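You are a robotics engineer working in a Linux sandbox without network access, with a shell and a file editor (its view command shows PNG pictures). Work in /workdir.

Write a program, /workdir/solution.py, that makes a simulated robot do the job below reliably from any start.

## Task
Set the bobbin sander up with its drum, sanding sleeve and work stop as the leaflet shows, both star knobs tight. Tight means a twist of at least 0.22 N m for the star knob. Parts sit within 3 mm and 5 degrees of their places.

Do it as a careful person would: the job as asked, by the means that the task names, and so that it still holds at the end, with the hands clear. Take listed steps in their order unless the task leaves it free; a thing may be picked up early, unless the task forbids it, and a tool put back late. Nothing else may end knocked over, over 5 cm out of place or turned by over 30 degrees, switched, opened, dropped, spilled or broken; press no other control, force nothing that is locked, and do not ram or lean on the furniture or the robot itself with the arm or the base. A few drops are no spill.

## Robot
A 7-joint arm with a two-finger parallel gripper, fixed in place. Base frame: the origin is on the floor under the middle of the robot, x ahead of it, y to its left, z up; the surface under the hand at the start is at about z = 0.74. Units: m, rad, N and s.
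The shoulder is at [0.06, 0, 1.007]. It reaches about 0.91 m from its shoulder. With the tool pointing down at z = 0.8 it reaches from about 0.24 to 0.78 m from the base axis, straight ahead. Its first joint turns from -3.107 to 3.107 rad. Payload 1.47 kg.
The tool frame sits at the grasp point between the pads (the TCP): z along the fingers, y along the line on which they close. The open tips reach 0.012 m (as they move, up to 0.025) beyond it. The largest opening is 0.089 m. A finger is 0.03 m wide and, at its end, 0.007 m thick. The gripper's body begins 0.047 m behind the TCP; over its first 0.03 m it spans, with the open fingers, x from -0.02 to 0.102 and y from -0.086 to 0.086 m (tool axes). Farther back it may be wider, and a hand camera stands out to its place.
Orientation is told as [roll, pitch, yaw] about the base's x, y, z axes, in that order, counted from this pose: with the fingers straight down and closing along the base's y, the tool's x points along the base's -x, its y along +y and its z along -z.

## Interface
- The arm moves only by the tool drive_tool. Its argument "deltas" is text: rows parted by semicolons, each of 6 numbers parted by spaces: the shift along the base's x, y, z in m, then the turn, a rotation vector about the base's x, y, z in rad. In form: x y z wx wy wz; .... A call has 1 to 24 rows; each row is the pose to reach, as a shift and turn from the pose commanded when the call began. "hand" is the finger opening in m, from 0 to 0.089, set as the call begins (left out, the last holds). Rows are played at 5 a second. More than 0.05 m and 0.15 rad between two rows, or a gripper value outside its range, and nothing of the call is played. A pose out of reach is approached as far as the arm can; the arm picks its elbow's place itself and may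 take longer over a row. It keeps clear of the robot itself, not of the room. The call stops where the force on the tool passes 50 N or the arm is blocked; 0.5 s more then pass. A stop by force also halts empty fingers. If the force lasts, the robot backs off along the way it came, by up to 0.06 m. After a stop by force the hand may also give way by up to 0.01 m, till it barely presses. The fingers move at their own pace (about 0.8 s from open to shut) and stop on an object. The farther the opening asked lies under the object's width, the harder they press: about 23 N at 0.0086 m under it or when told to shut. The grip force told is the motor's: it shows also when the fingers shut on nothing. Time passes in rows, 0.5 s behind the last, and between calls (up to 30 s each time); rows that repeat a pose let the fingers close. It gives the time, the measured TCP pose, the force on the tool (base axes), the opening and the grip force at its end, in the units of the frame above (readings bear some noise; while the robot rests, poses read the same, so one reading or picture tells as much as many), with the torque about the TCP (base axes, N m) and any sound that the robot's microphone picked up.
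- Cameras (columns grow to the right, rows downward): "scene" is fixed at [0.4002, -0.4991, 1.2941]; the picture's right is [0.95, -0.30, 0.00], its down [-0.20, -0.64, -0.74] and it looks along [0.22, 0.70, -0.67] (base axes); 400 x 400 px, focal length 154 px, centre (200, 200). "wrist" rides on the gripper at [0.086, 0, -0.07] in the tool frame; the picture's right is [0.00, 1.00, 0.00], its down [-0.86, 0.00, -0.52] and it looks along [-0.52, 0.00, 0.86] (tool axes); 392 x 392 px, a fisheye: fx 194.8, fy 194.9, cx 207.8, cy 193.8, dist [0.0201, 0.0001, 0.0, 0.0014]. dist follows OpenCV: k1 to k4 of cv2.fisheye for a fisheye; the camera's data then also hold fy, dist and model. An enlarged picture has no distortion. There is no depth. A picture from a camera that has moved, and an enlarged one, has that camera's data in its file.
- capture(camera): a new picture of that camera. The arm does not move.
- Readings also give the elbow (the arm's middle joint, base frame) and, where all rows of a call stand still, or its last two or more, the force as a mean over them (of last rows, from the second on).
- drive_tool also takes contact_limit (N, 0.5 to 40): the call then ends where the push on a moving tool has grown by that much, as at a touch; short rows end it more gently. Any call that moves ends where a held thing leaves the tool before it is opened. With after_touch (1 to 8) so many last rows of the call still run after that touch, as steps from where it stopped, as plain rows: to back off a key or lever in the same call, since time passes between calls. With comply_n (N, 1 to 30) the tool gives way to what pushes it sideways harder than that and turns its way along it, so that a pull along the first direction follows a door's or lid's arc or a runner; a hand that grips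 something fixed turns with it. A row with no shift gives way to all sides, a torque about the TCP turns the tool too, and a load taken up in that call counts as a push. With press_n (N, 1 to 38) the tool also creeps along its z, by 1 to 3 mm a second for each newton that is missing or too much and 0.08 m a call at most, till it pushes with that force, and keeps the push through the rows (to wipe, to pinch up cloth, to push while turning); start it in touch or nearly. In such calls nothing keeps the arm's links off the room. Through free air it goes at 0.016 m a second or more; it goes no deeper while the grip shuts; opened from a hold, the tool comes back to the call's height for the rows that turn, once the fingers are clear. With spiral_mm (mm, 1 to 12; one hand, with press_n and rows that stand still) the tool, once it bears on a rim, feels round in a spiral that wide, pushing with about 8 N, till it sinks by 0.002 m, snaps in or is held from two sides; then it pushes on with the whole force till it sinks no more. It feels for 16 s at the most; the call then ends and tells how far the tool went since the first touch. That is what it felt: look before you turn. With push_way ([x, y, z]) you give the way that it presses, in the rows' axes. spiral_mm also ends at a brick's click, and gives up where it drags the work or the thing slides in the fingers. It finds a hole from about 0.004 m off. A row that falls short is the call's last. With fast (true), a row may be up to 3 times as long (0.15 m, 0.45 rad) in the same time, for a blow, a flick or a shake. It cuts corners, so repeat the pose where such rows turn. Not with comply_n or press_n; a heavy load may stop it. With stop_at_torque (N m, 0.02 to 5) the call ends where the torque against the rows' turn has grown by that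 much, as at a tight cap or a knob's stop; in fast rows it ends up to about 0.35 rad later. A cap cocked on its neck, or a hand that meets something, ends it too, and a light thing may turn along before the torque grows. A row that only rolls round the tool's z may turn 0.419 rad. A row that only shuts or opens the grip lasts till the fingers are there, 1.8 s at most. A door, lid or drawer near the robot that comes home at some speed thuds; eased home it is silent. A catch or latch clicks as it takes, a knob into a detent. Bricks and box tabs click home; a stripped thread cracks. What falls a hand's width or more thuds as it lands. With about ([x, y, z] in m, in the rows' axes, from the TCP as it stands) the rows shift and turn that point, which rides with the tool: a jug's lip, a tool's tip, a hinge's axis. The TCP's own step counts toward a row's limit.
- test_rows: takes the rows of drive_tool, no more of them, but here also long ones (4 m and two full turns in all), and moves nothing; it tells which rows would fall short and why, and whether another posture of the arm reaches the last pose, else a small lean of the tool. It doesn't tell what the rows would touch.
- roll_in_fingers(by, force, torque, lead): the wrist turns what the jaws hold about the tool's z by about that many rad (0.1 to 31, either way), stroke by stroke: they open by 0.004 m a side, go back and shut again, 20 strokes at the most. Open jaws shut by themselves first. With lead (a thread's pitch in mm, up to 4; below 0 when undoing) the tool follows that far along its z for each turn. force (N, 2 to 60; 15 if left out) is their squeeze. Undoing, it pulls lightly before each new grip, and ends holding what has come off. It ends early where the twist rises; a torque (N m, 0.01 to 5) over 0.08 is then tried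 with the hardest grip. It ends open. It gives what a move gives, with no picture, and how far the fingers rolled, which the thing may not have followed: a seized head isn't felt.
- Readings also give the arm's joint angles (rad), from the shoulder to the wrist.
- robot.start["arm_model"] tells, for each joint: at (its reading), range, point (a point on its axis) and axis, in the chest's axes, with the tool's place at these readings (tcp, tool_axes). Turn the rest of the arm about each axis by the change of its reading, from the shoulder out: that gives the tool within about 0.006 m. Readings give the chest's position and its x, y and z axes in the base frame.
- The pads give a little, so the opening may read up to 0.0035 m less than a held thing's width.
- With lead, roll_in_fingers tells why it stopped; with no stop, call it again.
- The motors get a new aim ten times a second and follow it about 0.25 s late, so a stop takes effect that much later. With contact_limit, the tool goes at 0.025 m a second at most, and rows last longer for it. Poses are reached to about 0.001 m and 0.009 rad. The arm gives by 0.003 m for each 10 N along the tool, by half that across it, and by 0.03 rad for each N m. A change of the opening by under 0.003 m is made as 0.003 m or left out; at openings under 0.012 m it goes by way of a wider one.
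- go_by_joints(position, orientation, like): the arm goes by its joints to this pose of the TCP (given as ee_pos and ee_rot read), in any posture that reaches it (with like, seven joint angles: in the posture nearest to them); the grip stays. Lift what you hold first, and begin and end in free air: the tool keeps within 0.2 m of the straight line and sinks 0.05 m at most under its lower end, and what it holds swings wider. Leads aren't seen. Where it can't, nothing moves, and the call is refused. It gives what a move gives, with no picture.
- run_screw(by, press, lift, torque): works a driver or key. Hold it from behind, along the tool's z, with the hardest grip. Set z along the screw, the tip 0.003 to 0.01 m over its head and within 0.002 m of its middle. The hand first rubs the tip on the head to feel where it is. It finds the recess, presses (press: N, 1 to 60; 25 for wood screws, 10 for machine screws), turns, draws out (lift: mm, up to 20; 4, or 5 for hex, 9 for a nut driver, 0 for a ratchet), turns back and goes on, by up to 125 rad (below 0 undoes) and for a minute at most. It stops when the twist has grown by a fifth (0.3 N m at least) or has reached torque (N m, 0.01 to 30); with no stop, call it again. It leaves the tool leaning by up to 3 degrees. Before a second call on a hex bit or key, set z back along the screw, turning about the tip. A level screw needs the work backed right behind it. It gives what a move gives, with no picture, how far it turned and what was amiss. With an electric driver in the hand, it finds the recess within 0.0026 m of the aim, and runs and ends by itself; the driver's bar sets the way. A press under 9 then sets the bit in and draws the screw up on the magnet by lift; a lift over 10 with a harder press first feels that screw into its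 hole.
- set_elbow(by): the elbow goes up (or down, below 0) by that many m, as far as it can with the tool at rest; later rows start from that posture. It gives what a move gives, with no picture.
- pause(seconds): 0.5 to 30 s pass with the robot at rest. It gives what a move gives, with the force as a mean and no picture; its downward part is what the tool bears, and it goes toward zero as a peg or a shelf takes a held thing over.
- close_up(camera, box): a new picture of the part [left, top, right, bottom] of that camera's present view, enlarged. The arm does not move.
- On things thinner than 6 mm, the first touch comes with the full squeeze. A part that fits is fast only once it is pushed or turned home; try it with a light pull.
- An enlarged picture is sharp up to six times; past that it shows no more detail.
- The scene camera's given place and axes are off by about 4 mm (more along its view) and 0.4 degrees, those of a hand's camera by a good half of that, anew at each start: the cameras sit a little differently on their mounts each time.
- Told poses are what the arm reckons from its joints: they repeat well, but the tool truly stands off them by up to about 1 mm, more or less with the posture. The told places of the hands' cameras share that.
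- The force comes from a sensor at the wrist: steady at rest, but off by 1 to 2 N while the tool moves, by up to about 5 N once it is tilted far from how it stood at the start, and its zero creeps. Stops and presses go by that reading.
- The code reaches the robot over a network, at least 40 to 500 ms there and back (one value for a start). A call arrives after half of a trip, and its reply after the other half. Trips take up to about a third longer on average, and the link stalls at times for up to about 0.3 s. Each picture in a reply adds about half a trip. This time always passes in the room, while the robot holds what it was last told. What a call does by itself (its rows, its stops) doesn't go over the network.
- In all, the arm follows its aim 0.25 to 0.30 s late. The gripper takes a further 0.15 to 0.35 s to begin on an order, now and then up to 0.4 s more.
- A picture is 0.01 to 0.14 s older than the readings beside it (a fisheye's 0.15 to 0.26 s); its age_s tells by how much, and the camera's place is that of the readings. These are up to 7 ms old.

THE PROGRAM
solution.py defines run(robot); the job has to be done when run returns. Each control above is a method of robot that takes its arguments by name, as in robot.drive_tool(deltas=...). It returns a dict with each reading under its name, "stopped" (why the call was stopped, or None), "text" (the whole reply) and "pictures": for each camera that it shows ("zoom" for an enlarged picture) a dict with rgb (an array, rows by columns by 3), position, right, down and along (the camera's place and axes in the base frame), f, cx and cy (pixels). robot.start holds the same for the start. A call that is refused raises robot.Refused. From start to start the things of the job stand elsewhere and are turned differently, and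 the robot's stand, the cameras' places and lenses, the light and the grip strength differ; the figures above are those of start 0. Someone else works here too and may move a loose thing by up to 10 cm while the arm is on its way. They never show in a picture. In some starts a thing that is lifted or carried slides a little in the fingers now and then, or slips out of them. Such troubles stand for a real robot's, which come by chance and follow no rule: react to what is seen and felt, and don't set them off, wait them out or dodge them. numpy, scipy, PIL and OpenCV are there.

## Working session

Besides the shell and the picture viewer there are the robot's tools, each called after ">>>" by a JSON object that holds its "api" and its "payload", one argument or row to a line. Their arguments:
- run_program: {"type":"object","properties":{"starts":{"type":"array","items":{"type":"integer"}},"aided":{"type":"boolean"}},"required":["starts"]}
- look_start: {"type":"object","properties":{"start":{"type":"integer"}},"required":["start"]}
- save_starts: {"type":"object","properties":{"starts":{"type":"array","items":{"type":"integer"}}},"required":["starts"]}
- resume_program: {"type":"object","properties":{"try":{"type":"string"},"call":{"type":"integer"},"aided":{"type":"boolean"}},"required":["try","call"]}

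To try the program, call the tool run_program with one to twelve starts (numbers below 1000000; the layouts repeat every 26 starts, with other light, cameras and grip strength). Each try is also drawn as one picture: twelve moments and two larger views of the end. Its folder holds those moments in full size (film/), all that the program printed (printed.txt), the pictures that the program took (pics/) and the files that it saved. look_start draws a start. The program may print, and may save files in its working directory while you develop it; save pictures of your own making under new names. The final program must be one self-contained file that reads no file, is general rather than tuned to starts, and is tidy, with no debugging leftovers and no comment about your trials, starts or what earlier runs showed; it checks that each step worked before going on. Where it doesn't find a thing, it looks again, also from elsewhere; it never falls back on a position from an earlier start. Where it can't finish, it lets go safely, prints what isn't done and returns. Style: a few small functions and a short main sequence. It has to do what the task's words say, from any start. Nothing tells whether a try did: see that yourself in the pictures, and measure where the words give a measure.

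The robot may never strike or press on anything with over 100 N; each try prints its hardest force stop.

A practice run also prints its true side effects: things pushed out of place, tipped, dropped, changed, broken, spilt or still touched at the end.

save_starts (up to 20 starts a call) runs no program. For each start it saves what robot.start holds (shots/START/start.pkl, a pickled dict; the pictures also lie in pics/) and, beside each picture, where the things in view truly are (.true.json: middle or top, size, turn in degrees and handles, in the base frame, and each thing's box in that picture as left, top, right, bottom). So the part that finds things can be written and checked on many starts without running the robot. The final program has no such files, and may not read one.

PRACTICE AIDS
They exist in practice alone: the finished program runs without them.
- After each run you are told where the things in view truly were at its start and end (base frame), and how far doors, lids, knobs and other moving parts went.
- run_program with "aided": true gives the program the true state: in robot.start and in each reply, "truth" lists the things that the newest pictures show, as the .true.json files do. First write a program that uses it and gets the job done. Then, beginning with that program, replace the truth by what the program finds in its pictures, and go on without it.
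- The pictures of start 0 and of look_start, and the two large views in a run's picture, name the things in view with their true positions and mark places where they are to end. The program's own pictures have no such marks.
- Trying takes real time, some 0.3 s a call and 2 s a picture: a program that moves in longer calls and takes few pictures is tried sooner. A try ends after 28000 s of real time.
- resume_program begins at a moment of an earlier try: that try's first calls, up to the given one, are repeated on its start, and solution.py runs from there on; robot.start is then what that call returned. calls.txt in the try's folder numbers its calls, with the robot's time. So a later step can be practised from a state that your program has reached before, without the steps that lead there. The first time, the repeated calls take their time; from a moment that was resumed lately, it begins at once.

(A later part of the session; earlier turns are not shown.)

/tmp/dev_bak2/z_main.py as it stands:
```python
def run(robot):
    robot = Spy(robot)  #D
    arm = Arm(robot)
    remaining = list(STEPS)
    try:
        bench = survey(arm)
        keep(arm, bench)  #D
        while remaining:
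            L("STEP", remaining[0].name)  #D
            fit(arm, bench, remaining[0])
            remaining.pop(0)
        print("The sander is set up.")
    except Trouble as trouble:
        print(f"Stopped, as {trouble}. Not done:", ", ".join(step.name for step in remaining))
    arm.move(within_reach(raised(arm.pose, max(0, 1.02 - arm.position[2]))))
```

```bash
cd /workdir; cat dev/f_take.py
```

```text
# ---------------------------------------------------------------- looking round

def measure_sander(arm):
    """Finds the sander, and measures it and the camera's mount; gives the table's colour and the sander's pose."""
    for angle in (0.35, 0.9, -0.2, 0.6, 0.1):
        arm.go_home(angle)
        table = table_colour(arm.look())
        sander = spot_sander(arm.wide, table)
        if sander is None:
            continue
        views = []
        for facing, lean in ((0, 0.7), (1, 0), (2, 0), (0, 0), (-2, 0), (-1, 0)):
            arm.move(within_reach(hand_pose(sander[:3, 3] + 0.19 * UP, bearing(sander[:3, 3]) + facing, lean)))
            views.append(arm.look())
        fit = calibrate(views, sander)
        if fit:
            arm.mount, sander = fit
            return table, sander
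        arm.move(lookout(sander, 0))
    raise Trouble("the sander is not seen clearly")


def lookout(sander, side):
    """A pose from which the camera overlooks the bench to one side of the sander."""
    return arm_pose(0.46, bearing(apply(sander, (0, side, 0))), 1.06, lean=0.45)


def survey(arm):
    """Takes stock of the bench."""
    table, sander = measure_sander(arm)
    views = []
    for side in (-0.3, 0.0, 0.27):
        arm.move(lookout(sander, side))
        views.append(arm.look())
    bench = Bench(table, sander, views)
    for view in views[1:2] + views[::2]:
        bench.update(view)
    return bench


def find(arm, bench, part):
    """The nearest loose part of this kind; if none is known, the arm looks round for one."""
    for side in (-0.3, 0.27, 0.0, -0.55, 0.5, None):
        things = [thing for thing in bench.loose if thing.part is part]
        if things:
            return min(things, key=lambda thing: distance(thing.pose, arm.pose))
        if side is None:
            raise Trouble(f"no {part.name} is seen")
        travel(arm, bench, lookout(bench.sander, side))
        bench.update(arm.look())


# ---------------------------------------------------------------- taking a part

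# The width between the pads and the opening asked for the grip (the sleeve has to stay round); then, the best first:
# the openings for the approach, the points to grip in the part's frame, how far the pads' lowest corner goes under
# them, and the leans of the hand.
Handling = namedtuple("Handling", "width shut openings points depths leans")
HANDLING = {
    WASHER: Handling(0.054, 0.043, (0.068, 0.061), [(0, 0, 0)], (0.008, 0.002), (0.7, 0.9, 0.35, 0)),
    RING: Handling(0.0175, 0.0065, (0.034, 0.026), [(0, 0.0375, 0), (0, -0.0375, 0)], (0.002,), (0.8, 0.9, 0.35, 0)),
    DRUM: Handling(0.048, 0.039, (0.07, 0.056), [(0, 0, 0.031)], (0.015,), (0, 0.35, 0.7, 0.9, -0.7)),
    SLEEVE: Handling(0.054, 0.05, (0.074, 0.062), [(0, 0, 0.031)], (0.015,), (0, 0.35, 0.7, 0.9, -0.7)),
    KNOB: Handling(0.035, 0.024, (0.056, 0.045), [(0, 0, 0.006)], (0.008,), (0, 0.35, 0.7, 0.9)),
    STOP: Handling(0.038, 0.027, (0.058, 0.045), [(0, 0, 0), (-0.025, 0, 0), (-0.055, 0, 0)], (0.007, -0.001),
                   (0.7, 0.35, 0.9, 0)),
}
Grip = namedtuple("Grip", "hand part opening")


def pad_point(width, lean, depth):
    """The point in tool axes that lies midway across the pads, `depth` above their lowest corner."""
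    sine = abs(np.sin(lean))
    run = min(0.016, depth / (2 * sine + 1e-9))
    return np.array([np.sign(lean) * (run - 0.016), 0, tip_reach(width) - (depth - run * sine) / np.cos(lean)])


def holds(part):
    """The ways to hold a part, as (cost, the hand's pose in the part's frame)."""
    way = HANDLING[part]
    rolls = (0, 0.15, -0.15, 0.3, -0.3, 0.45, -0.45) if part is STOP else (0,)
    for point, depth, lean, roll in product(way.points, way.depths, way.leans, rolls):
        hand = hand_pose((0, 0, 0), 0, lean, roll)
        hand[:3, 3] = point + 0.022 * abs(roll) * UP - apply(hand, pad_point(way.width, lean, depth))
        yield 0.7 * way.leans.index(lean) + 3 * way.depths.index(depth) + 20 * abs(point[0]) + 8 * abs(roll), hand


def yaws(period):
    return [frame(turn=yaw * UP) for yaw in np.arange(0, 2 * np.pi - 0.01, period or np.pi / 18)]


def choose_hold(bench, thing, step):
    """The best grip for taking a thing, or None; if possible one in which it can be fitted without a regrip."""
    part, pose = thing
    way = HANDLING[part]
    others = [other for other in bench.loose if distance(other.pose, pose) > 0.015]
    room = Room(bench.relief(others + bench.fitted), apply(pose, part.points)[:, 2].min())
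    ends = [pose, pose @ frame(turn=(np.pi, 0, 0))] if part in (DRUM, SLEEVE) else [pose]
    at_sander = Room(bench.relief(others + step.obstacles(bench)))
    choices = []
    for cost, hold in holds(part):
        direct = step.release(bench, at_sander, hold) is not None
        for end, yaw, opening in product(ends, yaws(part.period), way.openings):
            grip = Grip(end @ yaw @ hold, end @ yaw, opening)
            tried = sum(np.abs(grip.hand - hand).max() < 0.25 and distance(grip.hand, hand) < 0.01
                        for hand in bench.failed_grips)
            total = cost + 6 * (not direct) + 1.5 * way.openings.index(opening) + 3 * tried
            choices.append((total, grip.hand, hand_points(way.width, opening), grip))
    best = room.best(choices)
    L("    hold", part.name, *([round(best[0], 2), arm_terms(best[1]), best[3][2:], round(reach_margin(best[1]), 3)] if best else ["NONE"]))  #D
    return best and best[3]


def gap_under(bench, part, pose):
    """How far an upright part lies above the nearest level of the surfaces under it."""
    return min(pose[2, 3] - part.half[2] - heights_at(bench.relief([]), apply(pose, part.bulk)), key=abs)


def close_look(arm, bench, part, pose):
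    """A resting part's pose from an enlarged picture, and how well it fits."""
    view = arm.zoom(apply(pose, 1.15 * part.points))
    pose, quality = settle(view, part, pose)
    borne = abs(gap_under(bench, part, pose)) < 0.003
    if quality < 0.85 or not borne:
        tilted, better = leaning((arm.wide, view), part, pose)
        if better > max(0.75, quality + 0.1 * borne):
            pose, quality = tilted, better
    gap = gap_under(bench, part, pose)
    if pose[2, 2] > 0.997 and abs(gap) < 0.0045:
        pose = along_sight(view, pose, [pose[2, 3] - gap])[0]
    return pose, quality


def over(pose):
    """The pose from which the hand goes down to this one."""
    lowest = apply(pose, hand_points(OPEN / 2))[:, 2].min()
    return within_reach(raised(pose, max(0.04, FREE_HEIGHT + 0.005 - lowest)))


def approach(arm, bench, step):
    """Brings the open hand over a loose part and measures where the part lies."""
    part = step.part
    for _ in range(8):
        thing = find(arm, bench, part)
        grip, spot = choose_hold(bench, thing, step), thing.pose[:3, 3]
        travel(arm, bench, over(grip.hand if grip else hand_pose(spot, bearing(spot), 0.5)))
        seen = [new for new in bench.update(arm.look()) if new.part is part and distance(new.pose, thing.pose) < 0.035]
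        if not seen:
            bench.forget(thing)
            continue
        pose, quality = close_look(arm, bench, part, seen[0].pose)
        D("close", part, pose, quality)  #D
        if quality > 0.45:
            return Thing(part, pose)
        bench.forget(thing)
    raise Trouble(f"the {part.name} is not seen clearly")


def take(arm, bench, step):
    """Grips and lifts a loose part."""
    part, way = step.part, HANDLING[step.part]
    choice = choose_hold(bench, approach(arm, bench, step), step)
    if choice is None:
        raise Trouble(f"the hand cannot get at the {part.name}")
    grip, pose, opening = choice
    if distance(arm.pose, over(grip)) > 0.01 or np.linalg.norm(turn_between(arm.pose, grip)) > 0.1:
        travel(arm, bench, over(grip))
    bench.failed_grips.append(grip)
    arm.set_fingers(opening)
    arm.follow([within_reach(raised(grip, 0.04)), grip], contact_limit=4)
    if distance(arm.pose, grip) > 0.003:
        raise Trouble(f"the fingers touched something beside the {part.name}")
    arm.look()
    found, quality = close_look(arm, bench, part, pose)
    D("between", part, found, quality)  #D
    if quality < 0.45 or distance(found, pose) > 0.005 or found[:3, 2] @ pose[:3, 2] < np.cos(0.15):
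        raise Trouble(f"the {part.name} does not lie between the fingers as expected")
    arm.move(shifted(grip, (found[:3, 3] - pose[:3, 3]) * (1, 1, 0)), contact_limit=4)
    arm.set_fingers(way.shut)
    if not max(way.shut + 0.0015, way.width - 0.005) < arm.width < way.width + 0.005:
        arm.set_fingers(opening)
        raise Trouble(f"the fingers did not close on the {part.name}")
    bench.failed_grips.clear()
    bench.forget(Thing(part, pose))
    arm.load, arm.hold = part, inverse(pose) @ grip
    if arm.move(within_reach(raised(arm.pose, 0.014)), step=0.007):
        raise Trouble(f"the {part.name} was not lifted")


def release(arm):
    """Opens the fingers just enough to let go."""
    arm.set_fingers(min(arm.width + 0.009, OPEN))


def set_down(arm, bench):
    """Stands the held part on a free spot where the hand can take it in any way."""
    part, heights = arm.load, bench.relief(bench.loose + bench.fitted)
    free = cv2.distanceTransform(((heights < TABLE_Z + 0.001) & (bench.top > 0)).astype(np.uint8), cv2.DIST_L2, 5)
    radius = np.hypot(*(SPOTS - SHOULDER)[:, :2].T)
    merit = (np.minimum(lookup(free, cells(SPOTS)) * CELL, 0.11) - 0.1 * np.linalg.norm(SPOTS - arm.position, axis=1)
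             - np.maximum(np.abs(radius - 0.54) - 0.12, 0))
    spot = frame(SPOTS[merit.argmax()] + part.half[2] * UP)
    best = Room(heights).best([(0, raised(spot @ yaw @ arm.hold, 0.004), hand_points(arm.width), spot @ yaw)
                               for yaw in yaws(0)])
    if best is None:
        raise Trouble(f"there is no room to set the {part.name} down")
    travel(arm, bench, raised(best[1], 0.012))
    arm.move(raised(best[1], -0.012), step=0.003, contact_limit=2)
    release(arm)
    bench.loose.append(Thing(part, best[3]))
```

```bash
cd /workdir; cat dev/g_fit.py dev/z_main.py dev/dbg.py
```

```text
# ---------------------------------------------------------------- fitting a part

TWIST = 0.4
THREAD_PITCH = 1.25

# The middle of a seat, how far over it the part is seen, and the part's axis.
Sighting = namedtuple("Sighting", "centre height axis")


class Step:
    """A step of the leaflet: a part goes down over the post with this `tip` to its `seat`, both in the sander's
    frame. The fingers let go of it `drop` above the seat."""

    def __init__(self, name, part, seat, tip, drop):
        self.name, self.part, self.seat, self.drop = name, part, frame(seat), drop
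        self.entry = tip[2] + part.half[2] - seat[2]

    def obstacles(self, bench):
        """The fitted parts that the hand has to keep clear of; it works close to those on the same axis."""
        seat = bench.sander @ self.seat
        return [thing for thing in bench.fitted if np.linalg.norm(thing.pose[:2, 3] - seat[:2, 3]) > 0.05]

    def release(self, bench, room, hold):
        """The best (cost, hand's pose, part's seat in the sander's frame, drop) for letting go from this hold."""
        lean, roll = arm_terms(hold)[4:]
        if abs(roll) > 0.01 or lean < -0.01 or (self.part is KNOB and lean > 0.01):
            return None
        way = HANDLING[self.part]
        seats = [self.seat @ yaw for yaw in yaws(np.pi if self.part is STOP else np.pi / 9)]
        drops = (self.drop, 0.07) if self.part is WASHER else (self.drop,)
        choices = [(100 * drop, raised(bench.sander @ seat @ hold, drop + 0.003), hand_points(way.width + 0.008), seat, drop)
                   for seat in seats for drop in drops
                   if reach_margin(raised(bench.sander @ seat @ hold, self.entry + 0.008)) > 0.004]
        return room.best(choices)


STEPS = (
    Step("lower washer", WASHER, (0, 0, -0.013), SPINDLE_TIP, 0.02),
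    Step("throat ring", RING, (0, 0, -0.004), SPINDLE_TIP, 0.008),
    Step("rubber drum", DRUM, (0, 0, 0.035), SPINDLE_TIP, 0.0),
    Step("sanding sleeve", SLEEVE, (0, 0, 0.035), SPINDLE_TIP, 0.0),
    Step("upper washer", WASHER, (0, 0, 0.083), SPINDLE_TIP, 0.006),
    Step("spindle's star knob", KNOB, (0, 0, 0.0995), SPINDLE_TIP, 0.008),
    Step("work stop", STOP, (0, STUD_TIP[1], 0.011), STUD_TIP, 0.0),
    Step("stud's star knob", KNOB, (*STUD_TIP[:2], 0.0355), STUD_TIP, 0.008),
)


def squeezed(part, width):
    """The look of a part between the pads: the drum and the sleeve give in the grip."""
    if part not in (DRUM, SLEEVE):
        return part
    share = min(1, (width + 0.0003) / (2 * part.half[1]))
    scale = np.array([1 + (1 - share) / 3, share, 1])
    return Part(part.name, part.count, part.colour, [piece * scale for piece in part.pieces],
                [rims * scale for rims in part.bores])


def measure_hold(arm):
    """Brings the hold up to date from the newest look and an enlarged picture; the part may have slid."""
    part = squeezed(arm.load, arm.width)
    expected = arm.pose @ inverse(arm.hold)
    doubt = np.array([0.002, 0.002, 0.002, 0.02, 0.02, 0.03 if arm.load.period else 1e-4])
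    pads = arm.pose @ frame((0, 0, tip_reach(arm.width) - 0.01))
    slides = grid(np.linspace(-0.012, 0.012, 13), np.linspace(-0.012, 0.012, 13), np.linspace(-0.3, 0.3, 13))
    slid = best_match(arm.wide, part, np.array([pads @ frame((x, 0, z), (0, turn, 0)) @ inverse(pads) @ expected
                                                for x, z, turn in slides]))
    guesses = [refine(arm.wide, part, guess, doubt)[0] for guess in (expected, slid)]
    view = arm.zoom(np.concatenate([apply(guess, part.points) for guess in guesses]))
    (pose, quality), other = (refine(view, part, guess, doubt) for guess in guesses)
    if other[1] > quality + 0.05:
        pose, quality = other
    D("held", arm.load, pose, quality, expected)  #D
    if quality < 0.5:
        raise Trouble(f"the {part.name} is not seen in the fingers")
    arm.hold = inverse(pose) @ arm.pose


def line_up(arm, bench, seat, height):
    """Steers the held part to `height` over its seat; gives the hand's pose with the part seated."""
    for _ in range(4):
        sander = sander_in(arm.look(), bench.sander)
        measure_hold(arm)
        seated = sander @ seat @ arm.hold
        miss = np.linalg.norm((arm.pose @ inverse(arm.hold) - sander @ seat)[:2, 3])
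        turn = np.linalg.norm(turn_between(arm.pose, seated))
        L("    line_up", round(miss * 1000, 2), round(turn, 3), (sander - bench.sander)[:3, 3] * 1000)  #D
        if miss < 0.0007 and turn < 0.02:
            break
        arm.move(raised(seated, height), contact_limit=4)
    return seated


def lower(arm, goal):
    """Lowers the hand by feel to a pose. Where the part catches on an edge, it tries again a little to each side.
    Tells whether it got down."""
    pattern = np.r_[[(0, 0, 0)], circle(0.001, count=6)[[0, 3, 1, 4, 2, 5]], circle(0.002, count=9)]
    tries = 0
    while tries < len(pattern):
        aim, before = shifted(goal, pattern[tries]), arm.position[2]
        if tries:
            arm.follow([raised(arm.pose, 0.002), raised(aim, before + 0.002 - aim[2, 3])])
        arm.move(aim, step=0.01, contact_limit=4)
        L("    left", round(1000 * (arm.position[2] - goal[2, 3]), 1), "try", tries, arm.force)  #D
        if arm.position[2] < goal[2, 3] + 0.004:
            return True
        goal, tries = (aim, 0) if arm.position[2] < before - 0.004 else (goal, tries + 1)
    return False


def put_on(arm, bench, step):
    """Carries the held part to the sander, lowers it over its post and lets go."""
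    choice = step.release(bench, Room(bench.relief(bench.loose + step.obstacles(bench))), arm.hold)
    if choice is None:
        raise Trouble(f"the {step.name} needs another hold")
    seat, drop = choice[3:]
    hover = step.entry + 0.008
    travel(arm, bench, raised(bench.sander @ seat @ arm.hold, hover))
    for _ in range(2):
        seated = line_up(arm, bench, seat, hover)
        if step.part is RING and lower(arm, raised(seated, 0.018)):
            seated = line_up(arm, bench, seat, 0.018)
            seated = shifted(seated, globals().get("ERR", (0, 0, 0)))  #D
        if lower(arm, raised(seated, drop - 0.001)):
            D("lowered", step.part, arm.pose @ inverse(arm.hold), 0, look=arm)  #D
            return release(arm)
        arm.move(raised(seated, hover), step=0.01)
    raise Trouble(f"the {step.name} does not go on")


def seen_at(view, table, step, seat):
    """What an enlarged picture of its seat shows of a step's part; None if it is not there."""
    part = SUNK_RING if step.part is RING else step.part
    doubt = np.array([0.001, 0.001, 0.003, 0.005, 0.005, 0.1 if part.period else 1e-4])
    guesses = [seat] if part is not KNOB else [raised(seat, z) @ frame(turn=yaw * UP)
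                                               for z in (0, step.drop) for yaw in (-0.39, -0.13, 0.13, 0.39)]
    pose, quality = max((refine(view, part, guess, doubt) for guess in guesses), key=lambda fit: fit[1])
    points, normals = contour(view, Part(part.name, 1, part.colour, part.pieces, []), pose)
    colour = lookup(colour_map(view, table, part.colour), view.project(apply(pose, points)) - 8 * normals).mean()
    D("check", step.part, pose, quality, seat); L("    colour", round(colour, 2))  #D
    if min(quality, colour) < 0.3 or quality + colour < 1.05 or np.linalg.norm((pose - seat)[:2, 3]) > 0.005:
        return None
    tilted, better = leaning([view], RING, seat) if step.part is RING else (pose, 0)
    L("    tilted", tilted[:3, 3] - seat[:3, 3], np.degrees(tilted[:2, 2]), better) if better else 0  #D
    askew = better > quality + 0.03 and tilted[2, 2] < np.cos(0.07)
    return Sighting(seat[:3, 3], (tilted if askew else pose)[2, 3] - seat[2, 3], tilted[:3, 2])


def inspect(arm, bench, step):
    """Looks at a step's place from above, and from another side if its part does not show."""
    centre = apply(bench.sander, step.seat[:3, 3])
    for facing in bearing(centre) + np.array([0, 0.6]):
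        travel(arm, bench, within_reach(hand_pose((*centre[:2], bench.sander[2, 3] + 0.165), facing)))
        seat = sander_in(arm.look(), bench.sander) @ step.seat
        view = arm.zoom(apply(seat, np.r_[step.part.points, 1.5 * step.part.points]))
        sighting = seen_at(view, bench.table, step, seat)
        if sighting:
            return sighting
    bench.update(arm.wide)


def press_home(arm, bench, step, sighting):
    """Presses the higher side of the ring down into its recess with the shut fingers."""
    centre = sighting.centre + step.part.half[2] * UP
    side = np.arctan2(-sighting.axis[1], -sighting.axis[0])
    facing = min(side + np.pi / 2, side - np.pi / 2, key=lambda angle: abs(wrap(angle - bearing(centre))))
    hand = hand_pose((0, 0, 0), facing, 0.8)
    hand[:3, 3] = centre - apply(hand, pad_point(0, 0.8, 0))
    outward = np.array([np.cos(side), np.sin(side), 0])
    over_it, on_it, home = (shifted(hand, radius * outward + z * UP)
                            for radius, z in ((0.042, 0.1), (0.042, 0.012), (0.037, -0.003)))
    travel(arm, bench, raised(over_it, 0.03))
    arm.set_fingers(0)
    arm.follow([on_it, home], step=0.01, contact_limit=8)
    arm.follow([on_it, over_it])


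def tighten(arm, bench, step, sighting):
    """Screws a knob down in half turns, till the twist has twice risen to TWIST."""
    centre, height, _ = sighting
    angle = bearing(centre)
    first = np.pi / 2
    if step.seat[1, 3]:
        spindle = bench.sander[:2, 3] - centre[:2]
        first = np.clip(wrap(np.arctan2(spindle[1], spindle[0]) - angle) + np.pi + 0.8, first, 2.9)
    travel(arm, bench, hand_pose(centre + 0.07 * UP, angle + first))
    arm.set_fingers(0.054)
    grip = hand_pose(centre + (height + 0.023) * UP, angle + first)
    arm.move(grip, step=0.01, contact_limit=4)
    if distance(arm.pose, grip) > 0.004:
        raise Trouble(f"the fingers touched something beside the {step.name}")
    for stroke in range(24):
        stops = 0
        while "torque asked" in (arm.call("roll_in_fingers", by=np.pi, torque=TWIST, lead=THREAD_PITCH) or ""):
            stops += 1
            if stops == 2:
                L("    strokes", stroke)  #D
                return
        height = max(0, height - THREAD_PITCH / 2000)
        arm.follow([hand_pose(centre + (height + 0.023) * UP, angle + facing)
                    for facing in np.linspace(arm_terms(arm.pose)[3], first, 4)], hand=0.054)
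    raise Trouble(f"the {step.name} does not get tight")


def carry_out(arm, bench, step, afresh):
    """One attempt at a step. After a mishap it first looks whether the part has got onto its post."""
    sighting = None if afresh else inspect(arm, bench, step)
    if not sighting:
        take(arm, bench, step)
        put_on(arm, bench, step)
        sighting = inspect(arm, bench, step)
    if sighting and step.part in (RING, KNOB):
        (press_home if step.part is RING else tighten)(arm, bench, step, sighting)
        sighting = inspect(arm, bench, step)
    if not sighting or sighting.height > 0.005:
        raise Trouble(f"the {step.name} is not on its seat")


def let_go(arm, bench):
    """Frees the hand after a mishap: a part that it still holds is stood on the table."""
    try:
        if arm.load:
            set_down(arm, bench)
    except Trouble:
        if arm.load:
            arm.load = None
            arm.move(raised(arm.pose, -0.2), step=0.005, contact_limit=3)
            release(arm)


def fit(arm, bench, step):
    """Does a step of the leaflet, with fresh attempts after mishaps."""
    for attempt in range(9):
        try:
            carry_out(arm, bench, step, attempt == 0)
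            bench.fitted.append(Thing(step.part, bench.sander @ step.seat))
            return
        except Trouble as trouble:
            print(f"Trying again, as {trouble}.")
            L("TROUBLE", trouble); T(arm)  #D
            let_go(arm, bench)
    raise Trouble(f"the {step.name} could not be fitted")




def run(robot):
    robot = Spy(robot)  #D
    arm, remaining = Arm(robot), list(STEPS)
    try:
        bench = survey(arm)
        keep(arm, bench)  #D
        while remaining:
            L("STEP", remaining[0].name)  #D
            fit(arm, bench, remaining[0])
            remaining.pop(0)
        print("The sander is set up.")
    except Trouble as trouble:
        print(f"Stopped, as {trouble}. Not done:", ", ".join(step.name for step in remaining))
    with suppress(Trouble):
        arm.move(within_reach(raised(arm.pose, max(0, 1.02 - arm.position[2]))))


import pickle as _pickle
np.set_printoptions(precision=4,suppress=True,linewidth=200)
_log=open('log.txt','w')
def L(*a):
    print(*a,file=_log,flush=True)
_TN={'washer':'drum washer'}
_ST={'truth':[],'n':0}
def D(tag,part,pose,quality,expected=None,look=None):
    if look is not None: look.look()
    ts=[t for t in _ST['truth'] or [] if t['name']==_TN.get(part.name,part.name)]
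    t=min(ts,key=lambda t:np.linalg.norm(t['centre']-pose[:3,3])) if ts else None
    s=f"    {tag} {part.name} @{_ST['n']} {pose[:3,3]} q={quality:.2f} tilt={np.round(np.degrees(pose[:2,2]),1)}"
    if expected is not None: s+=f" off={np.round(apply(inverse(expected),pose[:3,3])*1000,1)} rot={np.round(np.degrees(Rotation.from_matrix(expected[:3,:3].T@pose[:3,:3]).as_rotvec()),1)}"
    if t: s+=f" | true {t['centre']} tilt {t['tilt']} yaw {t['yaw']} err={np.round((pose[:3,3]-t['centre'])*1000,1)}"
    L(s)
    _pickle.dump(dict(tag=tag,part=part.name,pose=pose,quality=quality,expected=expected,true=t),open('note%03d_%s.pkl'%(_ST['n'],tag),'wb'))
def T(arm):
    load,arm.load=arm.load,None
    arm.rest(); r=arm.robot.capture(camera='scene'); arm.look(); arm.load=load
    for t in (r.get('truth') or [])+(_ST['truth'] or []):
        if t['name'] not in('leaflet','parts board') and (t['tilt']>2 or np.linalg.norm(t['centre'][:2]-arm.position[:2])<0.1): L('    NOTE',t['name'],t['centre'],'tilt',t['tilt'])
def keep(arm,bench):
    _pickle.dump(dict(S=bench.sander,mount=arm.mount,table=bench.table,leaflet=bench.leaflet,top=bench.top.astype(bool),board=bench.board),open('data.pkl','wb'))
    L('S',bench.sander[:3,3],np.degrees(np.arctan2(bench.sander[1,0],bench.sander[0,0])),'mount',arm.mount[:3,3]*1000,'board',None if bench.board is None else bench.board[:2,3])
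class Spy:
    def __init__(s,robot): s.r=robot; s.start=robot.start; s.Refused=robot.Refused; s.n=0; s.last=robot.start
    def __getattr__(s,name):
        def f(**k):
            s.n+=1; _ST['n']=s.n
            try: r=getattr(s.r,name)(**k)
            except s.Refused as e:
                L(f"  #{s.n} {name} REFUSED {e}"); raise
            if 'ee_pos' in r:
                s.last=r
                kk={a:(round(b,4) if isinstance(b,float) else b) for a,b in k.items() if a not in('deltas','like','orientation','position')}
                if 'deltas' in k: kk['n']=k['deltas'].count(';')+1
                extra=[l for l in r['text'].split('\n') if not l.startswith(('t:','ee_','wrist_f','ft_t','grip_','joint','elbow','chest'))]
                extra=' '.join(extra).replace('the force on the tool changed by as much as was asked; the commanded pose now lies on the row\'s line, as far along as the tool got','CONTACT')
                L(f"  #{s.n} {name[:5]} {kk} t={r['t']} p={r['ee_pos']} r={r['ee_rot']} F={r['wrist_force']} T={r['ft_torque']} w={r['grip_width']} g={r['grip_force']} J={np.round(r['joint angles'],1).tolist()}",extra)
            elif r.get('pictures'):
                l=s.last
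                if name=='capture': _ST['truth']=r.get('truth')
                p=dict(list(r['pictures'].values())[0]); p['rgb']=cv2.imencode('.png',p['rgb'])[1]
                _pickle.dump(dict(reading={a:b for a,b in l.items() if a!='pictures'},truth=r.get('truth'),pic=p,camera=k['camera']),open('pic%03d.pkl'%s.n,'wb'))
                L(f"  #{s.n} {name}")
            return r
        return f
```

```bash
cd /workdir; cat dev/sm dev/lg dev/show.py dev/tl.py dev/ex6.py dev/params.txt; ls runs | tail -30; dev/sm 020_start14 | head -120
```

```text
#!/bin/bash
# short summary of a run's log
sed 's/ J=\[[^]]*\]//; s/ mean force: \[[^]]*\]//; s/contact_limit/cl/' runs/$1/log.txt | grep -E "STEP|TROUBLE|colour|held|line_up|left|check|stopped|strokes|lowered|NOTE|sound" | grep -v "roll_.*strokes: [0-9]*$" | sed 's/ F=.* w=/ w=/; s/ | true/ |/' | cut -c1-200
#!/bin/bash
# lg run [from-pattern] [lines]
sed 's/ J=\[[^]]*\]//; s/ T=\[[^]]*\]//; s/ mean force.*\]//; s/contact_limit/cl/' runs/$1/log.txt | grep -v '^  #[0-9]* \(capture\|close_up\)' | grep -m1 -A${3:-30} -- "$2" | cut -c1-230
import sys
exec(open('/workdir/dev/tl.py').read())
d=sys.argv[1]; cols=int(sys.argv[2]); size=int(sys.argv[3]); ims=[]
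for a in sys.argv[4:]:
    dd,n=(a.split(':') if ':' in a else (d,a)); n=int(n); v=load(dd,n); items=[]
    for f in glob.glob('/workdir/runs/'+dd+'/note%03d_*.pkl'%n):
        q=pickle.load(open(f,'rb')); items.append((PARTS[q['part']],q['pose']))
    ims.append(draw(v,items,k=2,text=a))
sheet(ims,cols,size=size)
import pickle,glob,json,os,re,time
from PIL import Image, ImageDraw
_src=''.join(open('/workdir/dev/'+f).read() for f in sorted(os.listdir('/workdir/dev')) if re.match(r'[a-y]_.*\.py$',f))
exec(compile(_src,'src','exec'))
np.set_printoptions(precision=2,suppress=True,linewidth=200)
CAMT=None
def loadpic(f):
    p=json.load(open(f[:-4]+'.json')); p['rgb']=np.array(Image.open(f).convert('RGB')); return p
def runviews(d):
    """views of a run in order, with readings and truth"""
    fs=[f for f in sorted(glob.glob(d+'/pics/*.png'),key=lambda f:int(os.path.basename(f).split('_')[0])) if not os.path.basename(f).startswith('000')]
    ps=sorted(glob.glob(d+'/pic*.pkl'),key=lambda f:int(re.findall(r'(\d+)\.pkl',f)[0])); data=pickle.load(open(d+'/data.pkl','rb')); out={}
    assert len(fs)==len(ps),(len(fs),len(ps))
    for f,p in zip(fs,ps):
        q=pickle.load(open(p,'rb')); r=q['reading']
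        H=frame(r['ee_pos'],Rotation.from_euler('xyz',r['ee_rot']).as_matrix()@DOWN)
        v=View(loadpic(f),data['mount'],H,r['grip_width']); v.truth=q['truth']; v.file=f; v.call=int(re.findall(r'(\d+)\.pkl',p)[0])
        out[int(os.path.basename(f).split('_')[0])]=v
    return out,data
NAMES={'drum washer':WASHER,'throat ring':RING,'rubber drum':DRUM,'sanding sleeve':SLEEVE,'star knob':KNOB,'work stop':STOP}
def tpose(t): return frame(t['centre'],np.radians(t['yaw']+(90 if t['name']=='work stop' else 0))*UP)
def draw(v,items,k=2,text=''):
    im=Image.fromarray(v.rgb.astype(np.uint8)).resize((len(v.rgb)*k,)*2,Image.BICUBIC); D=ImageDraw.Draw(im)
    for part,pose,*c in items:
        p,n=contour(v,part,pose)
        for u in v.project(apply(pose,p))*k: D.rectangle([u[0]-.5,u[1]-.5,u[0]+.5,u[1]+.5],fill=c[0] if c else (0,255,0))
    D.text((2,2),text,fill=(255,255,0)); return im
def sheet(ims,cols,f='/tmp/a.png',size=None):
    if size: ims=[i.resize((size,size),Image.LANCZOS) for i in ims]
    w=ims[0].size[0]; M=Image.new('RGB',(w*cols,w*((len(ims)+cols-1)//cols)))
    for i,im in enumerate(ims): M.paste(im,(i%cols*w,i//cols*w))
    M.save(f)
def tilt(T): return np.degrees(T[:2,2])
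def hand_from(p):
    axes=np.array([p['right'],p['down'],p['along']]).T
    cam=frame([0.086,0,-0.07],Rotation.from_matrix(np.array([[0,1,0],[-0.857,0,-0.515],[-0.515,0,0.857]]).T).as_matrix())
    return frame(p['position'],Rotation.from_matrix(axes).as_matrix())@inverse(cam)
def views006(s):
    d=f'/workdir/runs/006_start{s}'; data=pickle.load(open(d+'/data.pkl','rb')); out=[]
    for f in sorted(glob.glob(d+'/pics/*_wrist.png'))[1:]:
        p=loadpic(f); v=View(p,data['mount'],hand_from(p),0.0887); v.file=f; out.append(v)
    return out,data

def heading(pose): return np.arctan2(-pose[0, 1], pose[1, 1])
def L(*a): pass
def D(*a,**k): pass
def load(d,n):
    """view number n of a run"""
    if not d.startswith('/'): d='/workdir/runs/'+d
    q=pickle.load(open(d+'/pic%03d.pkl'%n,'rb')); r=q['reading']; p=q['pic']; p['rgb']=cv2.imdecode(p['rgb'],1)
    data=pickle.load(open(d+'/data.pkl','rb')) if os.path.exists(d+'/data.pkl') else dict(mount=np.eye(4))
    H=frame(r['ee_pos'],Rotation.from_euler('xyz',r['ee_rot']).as_matrix()@DOWN)
    v=View(p,data['mount'] if q['camera']=='wrist' else np.eye(4),H,r['grip_width']); v.truth=q['truth']; v.data=data; v.reading=r
    return v
def bench_of(d):
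    if not d.startswith('/'): d='/workdir/runs/'+d
    data=pickle.load(open(d+'/data.pkl','rb')); B=Bench.__new__(Bench)
    B.table,B.sander,B.top,B.leaflet,B.loose,B.fitted=data['table'],data['S'],data['top'].astype(np.float32),data['leaflet'],[],[]
    B.board,B.failed_grips=data.get('board'),[]
    return B
PARTS={p.name:p for p in LOOSE}
def restore(robot, run_name, done):
    robot = Spy(robot); arm = Arm(robot)
    data=_pickle.load(open('/workdir/runs/'+run_name+'/data.pkl','rb')); B=Bench.__new__(Bench)
    B.table,B.sander,B.top,B.leaflet,B.loose=data['table'],data['S'],data['top'].astype(np.float32),data['leaflet'],[]
    B.board,B.failed_grips=data.get('board'),[]
    B.fitted=[Thing(s.part,B.sander@s.seat) for s in STEPS[:done]]
    arm.mount=data['mount']; keep(arm,B)
    return arm,B
def run(robot):
    exec(open('/workdir/dev/params.txt').read(),globals())
    arm,bench=restore(robot,RUN,DONE)
    for step in STEPS[DONE:DONE+COUNT]:
        L("STEP",step.name)
        fit(arm,bench,step)
RUN='016_start3';DONE=1;COUNT=1;ERR=(-0.0015,-0.0015,0)
008_start1
009_start0
009_start1
010_start1
011_start1
012_start0
013_start0
014_start1
014_start2
014_start3
014_start4
015_start1
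015_start2
015_start3
015_start4
016_start2
016_start3
016_start5
016_start6
017_start3
018_start3
019_start3
020_start10
020_start12
020_start13
020_start14
020_start15
020_start7
020_start8
020_start9
STEP lower washer
    held washer @61 [0.6086 0.0096 0.8809] q=0.84 tilt=[ 0.1 -0.1] off=[ 5.2 -0.8  5.5] rot=[ 0.2  0.2 -0. ] | [0.607, 0.011, 0.878] tilt 3 yaw -45.0 err=[ 1.6 -1.4  2.9]
    line_up 7.05 0.008 [-2.4806 -0.0336 -4.2432]
  #62 drive {'cl': 4, 'n': 1} t=109.9 p=[0.5969, 0.0114, 0.8917] r=[0.004, 0.705, -3.141] w=0.0517 g=23.2 stopped in row 1: CONTACT
    held washer @66 [0.6007 0.01   0.8714] q=0.79 tilt=[-15.4   1.1] off=[-4.4  0.4 -7.2] rot=[ -1.1 -15.5   0.2] | [0.601, 0.011, 0.871] tilt 13 yaw -46.0 err=[-0.3 -1.   0.4]
    line_up 3.89 0.272 [ 0.4816 -0.6089  0.0179]
    held washer @71 [0.6044 0.0099 0.8753] q=0.81 tilt=[-0.5  1.1] off=[-0.3  0.  -0.9] rot=[-1.  -0.3  0. ] | [0.606, 0.01, 0.876] tilt 2 yaw -46.0 err=[-1.6 -0.1 -0.7]
    line_up 0.32 0.022 [ 0.5298 -0.4347 -0.0219]
    held washer @75 [0.605  0.0093 0.8767] q=0.82 tilt=[0.1 0.3] off=[ 0.2 -0.2 -0.2] rot=[-0.4  0.  -0. ] | [0.606, 0.01, 0.877] tilt 3 yaw -46.0 err=[-1.  -0.7 -0.3]
    line_up 0.63 0.006 [ 0.427  -0.4217 -0.0131]
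  #76 drive {'cl': 4, 'n': 11} t=121.5 p=[0.6064, 0.0088, 0.8724] r=[-0.037, 0.427, 3.119] w=0.0517 g=22.9 stopped in row 4: CONTACT
    left 79.7 try 0 [ 0.   0.4 -1. ]
  #77 drive {'cl': 4, 'n': 8} t=124.7 p=[0.606, 0.009, 0.8179] r=[-0.046, 0.433, 3.115] w=0.0517 g=23.3 stopped in row 7: CONTACT
    left 25.2 try 0 [-1.9  0.7  0.2]
  #78 drive {'cl': 4, 'n': 3} t=125.7 p=[0.606, 0.0087, 0.8179] r=[-0.046, 0.433, 3.115] w=0.0517 g=23.3 stopped in row 1: CONTACT
    left 25.2 try 0 [-2.9 -0.4  1.3]
  #80 drive {'cl': 4, 'n': 3} t=127.7 p=[0.6065, 0.0089, 0.8182] r=[-0.044, 0.43, 3.115] w=0.0517 g=23.1 stopped in row 2: CONTACT
    left 25.5 try 1 [-1.1  0.  -0.3]
  #82 drive {'cl': 4, 'n': 3} t=129.8 p=[0.6058, 0.0094, 0.818] r=[-0.04, 0.433, 3.117] w=0.0517 g=23.4 stopped in row 2: CONTACT
    left 25.3 try 2 [-0.5  0.  -0.5]
  #84 drive {'cl': 4, 'n': 3} t=131.8 p=[0.6065, 0.0094, 0.8182] r=[-0.044, 0.424, 3.115] w=0.0517 g=22.8 stopped in row 2: CONTACT
    left 25.5 try 3 [-2.3 -1.6  0.3]
  #86 drive {'cl': 4, 'n': 3} t=134.0 p=[0.6061, 0.0095, 0.8181] r=[-0.044, 0.433, 3.117] w=0.0517 g=23.3 stopped in row 2: CONTACT
    left 25.4 try 4 [-1.4 -0.1  0. ]
  #88 drive {'cl': 4, 'n': 3} t=136.1 p=[0.6061, 0.0092, 0.818] r=[-0.046, 0.429, 3.115] w=0.0517 g=23.0 stopped in row 2: CONTACT
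    left 25.3 try 5 [-0.8 -1.  -0.1]
  #90 drive {'cl': 4, 'n': 3} t=138.2 p=[0.6063, 0.0091, 0.8182] r=[-0.037, 0.429, 3.119] w=0.0517 g=23.3 stopped in row 2: CONTACT
    left 25.5 try 6 [-1.3  0.2 -0.2]
  #92 drive {'cl': 4, 'n': 3} t=140.2 p=[0.6069, 0.0089, 0.8184] r=[-0.047, 0.423, 3.119] w=0.0517 g=23.5 stopped in row 1: CONTACT
    left 25.7 try 7 [-4.8 -0.4  0.6]
  #94 drive {'cl': 4, 'n': 3} t=142.3 p=[0.607, 0.0091, 0.8185] r=[-0.039, 0.422, 3.115] w=0.0517 g=22.8 stopped in row 1: CONTACT
    left 25.8 try 8 [-5.  -1.4  0.3]
  #96 drive {'cl': 4, 'n': 3} t=144.2 p=[0.6068, 0.0091, 0.8189] r=[-0.044, 0.433, 3.116] w=0.0517 g=22.9 stopped in row 1: CONTACT
    left 26.2 try 9 [-1.8  0.3 -0.8]
  #98 drive {'cl': 4, 'n': 3} t=146.3 p=[0.6061, 0.0094, 0.8181] r=[-0.042, 0.433, 3.114] w=0.0517 g=23.1 stopped in row 2: CONTACT
    left 25.4 try 10 [ 0.1 -2.1  0.2]
  #100 drive {'cl': 4, 'n': 3} t=148.4 p=[0.606, 0.0095, 0.8186] r=[-0.042, 0.435, 3.119] w=0.0517 g=23.2 stopped in row 2: CONTACT
    left 25.9 try 11 [ 0.4 -0.1 -1.1]
  #102 drive {'cl': 4, 'n': 3} t=150.6 p=[0.6055, 0.0089, 0.8182] r=[-0.047, 0.431, 3.119] w=0.0517 g=23.3 stopped in row 2: CONTACT
    left 25.5 try 12 [ 2.1  0.9 -0.3]
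  #104 drive {'cl': 4, 'n': 3} t=152.7 p=[0.6054, 0.0087, 0.8176] r=[-0.042, 0.433, 3.117] w=0.0517 g=23.6 stopped in row 2: CONTACT
    left 24.9 try 13 [ 1.6  2.  -0.4]
  #106 drive {'cl': 4, 'n': 3} t=154.8 p=[0.6057, 0.0084, 0.8184] r=[-0.042, 0.422, 3.113] w=0.0517 g=23.5 stopped in row 2: CONTACT
    left 25.7 try 14 [ 0.1  1.3 -1.1]
  #108 drive {'cl': 4, 'n': 3} t=156.8 p=[0.6067, 0.0086, 0.8182] r=[-0.042, 0.43, 3.117] w=0.052 g=23.2 stopped in row 2: CONTACT
    left 25.5 try 15 [-4.3  1.5  1.1]
    held washer @113 [0.6048 0.0099 0.8758] q=0.82 tilt=[-1.3  0.3] off=[-0.6  0.5 -0.6] rot=[-0.3 -1.4 -0. ] | [0.606, 0.01, 0.876] tilt 1 yaw -45.0 err=[-1.2 -0.1 -0.2]
    line_up 0.23 0.024 [ 0.6086 -0.3525  0.1696]
    held washer @117 [0.6044 0.0094 0.8773] q=0.84 tilt=[-0.5 -0.3] off=[-0.2 -0.2  0. ] rot=[ 0.1 -0.3  0. ] | [0.606, 0.01, 0.878] tilt 2 yaw -45.0 err=[-1.6 -0.6 -0.7]
    line_up 0.33 0.01 [ 0.2532 -0.345  -0.1471]
  #118 drive {'cl': 4, 'n': 11} t=166.9 p=[0.6073, 0.0092, 0.8546] r=[-0.046, 0.403, 3.117] w=0.052 g=22.9 stopped in row 6: CONTACT
    left 61.5 try 0 [-2.   1.2 -0.3]
  #119 drive {'cl': 4, 'n': 7} t=169.3 p=[0.6073, 0.0086, 0.8189] r=[-0.046, 0.403, 3.115] w=0.052 g=23.8 stopped in row 5: CONTACT
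    left 25.8 try 0 [-2.8  0.2  0.6]
  #120 drive {'cl': 4, 'n': 3} t=170.3 p=[0.6072, 0.0086, 0.8188] r=[-0.046, 0.405, 3.117] w=0.052 g=23.8 stopped in row 1: CONTACT
    left 25.7 try 0 [-1.2  0.8 -0.4]
  #122 drive {'cl': 4, 'n': 3} t=172.3 p=[0.6077, 0.0086, 0.8192] r=[-0.052, 0.391, 3.116] w=0.0517 g=23.5 stopped in row 1: CONTACT
    left 26.1 try 1 [-3.9  1.   0.7]
  #124 drive {'cl': 4, 'n': 3} t=174.4 p=[0.6076, 0.0087, 0.819] r=[-0.044, 0.405, 3.11] w=0.0517 g=23.2 stopped in row 2: CONTACT
    left 25.9 try 2 [-1.5  0.3 -0.2]
  #126 drive {'cl': 4, 'n': 3} t=176.5 p=[0.6075, 0.0092, 0.8188] r=[-0.044, 0.403, 3.119] w=0.0517 g=23.5 stopped in row 2: CONTACT
    left 25.7 try 3 [-0.7  0.1 -0.6]
  #128 drive {'cl': 4, 'n': 3} t=178.5 p=[0.6074, 0.0094, 0.8192] r=[-0.049, 0.396, 3.117] w=0.0517 g=22.7 stopped in row 2: CONTACT
    left 26.1 try 4 [-0.8  0.2  0.7]
  #130 drive {'cl': 4, 'n': 3} t=180.6 p=[0.6076, 0.0089, 0.819] r=[-0.044, 0.403, 3.11] w=0.0517 g=23.5 stopped in row 2: CONTACT
    left 25.9 try 5 [ 0.   0.5 -0.6]
  #132 drive {'cl': 4, 'n': 3} t=182.7 p=[0.6074, 0.0087, 0.8189] r=[-0.045, 0.405, 3.117] w=0.0517 g=22.7 stopped in row 2: CONTACT
    left 25.8 try 6 [-2.1  0.5  0.5]
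  #134 drive {'cl': 4, 'n': 3} t=184.7 p=[0.6081, 0.0088, 0.8194] r=[-0.051, 0.391, 3.117] w=0.0517 g=23.2 stopped in row 1: CONTACT
    left 26.3 try 7 [-3.1  0.8  0.1]
  #136 drive {'cl': 4, 'n': 3} t=186.7 p=[0.608, 0.0086, 0.8192] r=[-0.045, 0.399, 3.11] w=0.0517 g=23.5 stopped in row 1: CONTACT
    left 26.1 try 8 [-1.4  0.5 -0.2]
  #138 drive {'cl': 4, 'n': 3} t=188.8 p=[0.6076, 0.0095, 0.8193] r=[-0.038, 0.398, 3.119] w=0.0517 g=23.4 stopped in row 2: CONTACT
    left 26.2 try 9 [-0.7 -2.1 -0.7]
  #140 drive {'cl': 4, 'n': 3} t=190.8 p=[0.6078, 0.0094, 0.8209] r=[-0.042, 0.398, 3.114] w=0.0517 g=23.5 stopped in row 1: CONTACT
    left 27.8 try 10 [-0.3 -0.7 -0.6]
  #142 drive {'cl': 4, 'n': 4} t=193.0 p=[0.607, 0.0088, 0.8189] r=[-0.051, 0.405, 3.108] w=0.0517 g=23.4 stopped in row 2: CONTACT
    left 25.8 try 11 [ 2.1 -1.5 -1.2]
  #144 drive {'cl': 4, 'n': 3} t=195.1 p=[0.607, 0.009, 0.8199] r=[-0.049, 0.401, 3.119] w=0.0517 g=23.3 stopped in row 2: CONTACT
    left 26.8 try 12 [ 6.2  0.2 -3.5]
  #146 drive {'cl': 4, 'n': 3} t=197.2 p=[0.6069, 0.009, 0.8218] r=[-0.042, 0.4, 3.115] w=0.0517 g=23.5 stopped in row 1: CONTACT
    left 28.7 try 13 [ 0.4  0.4 -0.9]
  #148 drive {'cl': 4, 'n': 4} t=199.3 p=[0.6074, 0.0081, 0.8189] r=[-0.049, 0.401, 3.117] w=0.0517 g=22.8 stopped in row 2: CONTACT
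    left 25.8 try 14 [-2.   2.7  1. ]
  #150 drive {'cl': 4, 'n': 3} t=201.3 p=[0.6079, 0.0083, 0.8191] r=[-0.045, 0.396, 3.114] w=0.0517 g=23.1 stopped in row 1: CONTACT
    left 26.0 try 15 [-2.4  2.2  1.1]
TROUBLE the lower washer does not go on
    NOTE drum washer [0.607, 0.007, 0.877] tilt 1
    NOTE drum washer [0.607, 0.007, 0.877] tilt 1
  #158 drive {'cl': 2, 'n': 9} t=223.8 p=[0.6065, -0.2901, 0.7707] r=[-0.047, 0.402, 2.588] w=0.0517 g=22.7 stopped in row 6: CONTACT
    check washer @165 [0.6044 0.0091 0.7525] q=0.15 tilt=[0. 0.] off=[ 0.1 -0.6  0.7] rot=[-0.  0. -0.] | [0.605, -0.287, 0.743] tilt 0 yaw -75.0 err=[ -0.6 296.1   9.5]
    colour 0.1
    check washer @170 [0.6044 0.0102 0.751 ] q=0.17 tilt=[-0. -0.] off=[ 0.2  0.4 -1. ] rot=[ 0. -0.  0.] | [0.605, -0.287, 0.743] tilt 0 yaw -75.0 err=[ -0.6 297.2   8. ]
    colour 0.1
    held washer @191 [0.604  0.0107 0.8782] q=0.85 tilt=[ 0.8 -0. ] off=[ 0.1 -0.1  1.1] rot=[-0.1  0.8 -0. ] | [0.605, 0.011, 0.878] tilt 3 yaw -125.0 err=[-1.  -0.3  0.2]
    line_up 0.33 0.014 [ 0.0649  0.3646 -0.246 ]
    left -0.3 try 0 [-0.8 -0.7 -0.2]
    lowered washer @194 [0.604  0.0103 0.7701] q=0.00 tilt=[ 0.2 -0.1] | [0.605, 0.01, 0.77] tilt 3 yaw -129.0 err=[-1.   0.3  0.1]
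    check washer @201 [0.6021 0.0102 0.7485] q=0.69 tilt=[-0.1 -0. ] off=[-2.1  0.2 -3.4] rot=[ 0.  -0.1 -0. ] | [0.605, 0.01, 0.753] tilt 0 yaw -131.0 err=[-2.9  0.2 -4.5]
    colour 1.0
STEP throat ring
    held throat ring @219 [0.605  0.0082 0.8757] q=1.00 tilt=[1.4 0.4] off=[ 2.  -0.1 -2.1] rot=[-1.2  0.6 -0. ] | [0.606, 0.008, 0.876] tilt 1 yaw -136.0 err=[-1.   0.2 -0.3]
    line_up 2.65 0.025 [0.237  0.7564 0.2154]
    held throat ring @223 [0.6044 0.0108 0.8779] q=1.00 tilt=[0.3 0.3] off=[-0.3 -0.1  0.2] rot=[-0.3  0.1  0. ] | [0.605, 0.01, 0.878] tilt 0 yaw -136.0 err=[-0.6  0.8 -0.1]
    line_up 0.06 0.007 [0.3876 0.8403 0.2642]
    left -0.3 try 0 [-0.3  0.4  0.4]
    held throat ring @228 [0.604  0.0107 0.7785] q=0.84 tilt=[-0.2 -0.4] off=[ 0.2 -0.2 -0.2] rot=[ 0.5 -0.1  0. ] | [0.605, 0.011, 0.779] tilt 1 yaw -136.0 err=[-1.  -0.3 -0.5]
    line_up 0.42 0.009 [-0.0934  0.283  -0.2002]
    left -0.1 try 0 [-0.6  0.9  0.1]
    lowered throat ring @232 [0.6043 0.0103 0.7677] q=0.00 tilt=[-0.6 -0.2] | [0.606, 0.01, 0.767] tilt 1 yaw -136.0 err=[-1.7  0.3  0.7]
    check throat ring @241 [0.604  0.0097 0.7618] q=0.82 tilt=[ 0. -0.] off=[ 0.  -0.2  1.1] rot=[ 0.  0. -0.] | [0.606, 0.01, 0.762] tilt 0 yaw -137.0 err=[-2.  -0.3 -0.2]
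    colour 0.94
    check throat ring @251 [0.6042 0.0097 0.7614] q=0.88 tilt=[ 0. -0.] off=[-0.1 -0.1  0.8] rot=[ 0.  0. -0.] | [0.605, 0.01, 0.762] tilt 0 yaw -137.0 err=[-0.8 -0.3 -0.6]
    colour 0.94
STEP rubber drum
    held rubber drum @270 [0.6052 0.0098 0.9198] q=0.75 tilt=[-0.6  0.1] off=[ 1.5 -0.4  1.3] rot=[-0.3 -0.6 -0. ] | [0.604, 0.01, 0.919] tilt 0 yaw 126.0 err=[ 1.2 -0.2  0.8]
    line_up 1.09 0.011 [ 0.0797 -0.1881 -0.0469]
    held rubber drum @275 [0.6044 0.0105 0.9187] q=0.70 tilt=[-0.3 -0.2] off=[-0.1 -0.2  0.1] rot=[ 0.  -0.2  0. ] | [0.603, 0.01, 0.918] tilt 0 yaw 126.0 err=[1.4 0.5 0.7]
    line_up 0.59 0.007 [ 0.471  -0.1329  0.2759]
  #276 drive {'cl': 4, 'n': 12} t=449.0 p=[0.6038, 0.0097, 0.8616] r=[-0.007, -0.005, -2.787] w=0.0462 g=28.1 stopped in row 11: CONTACT
```

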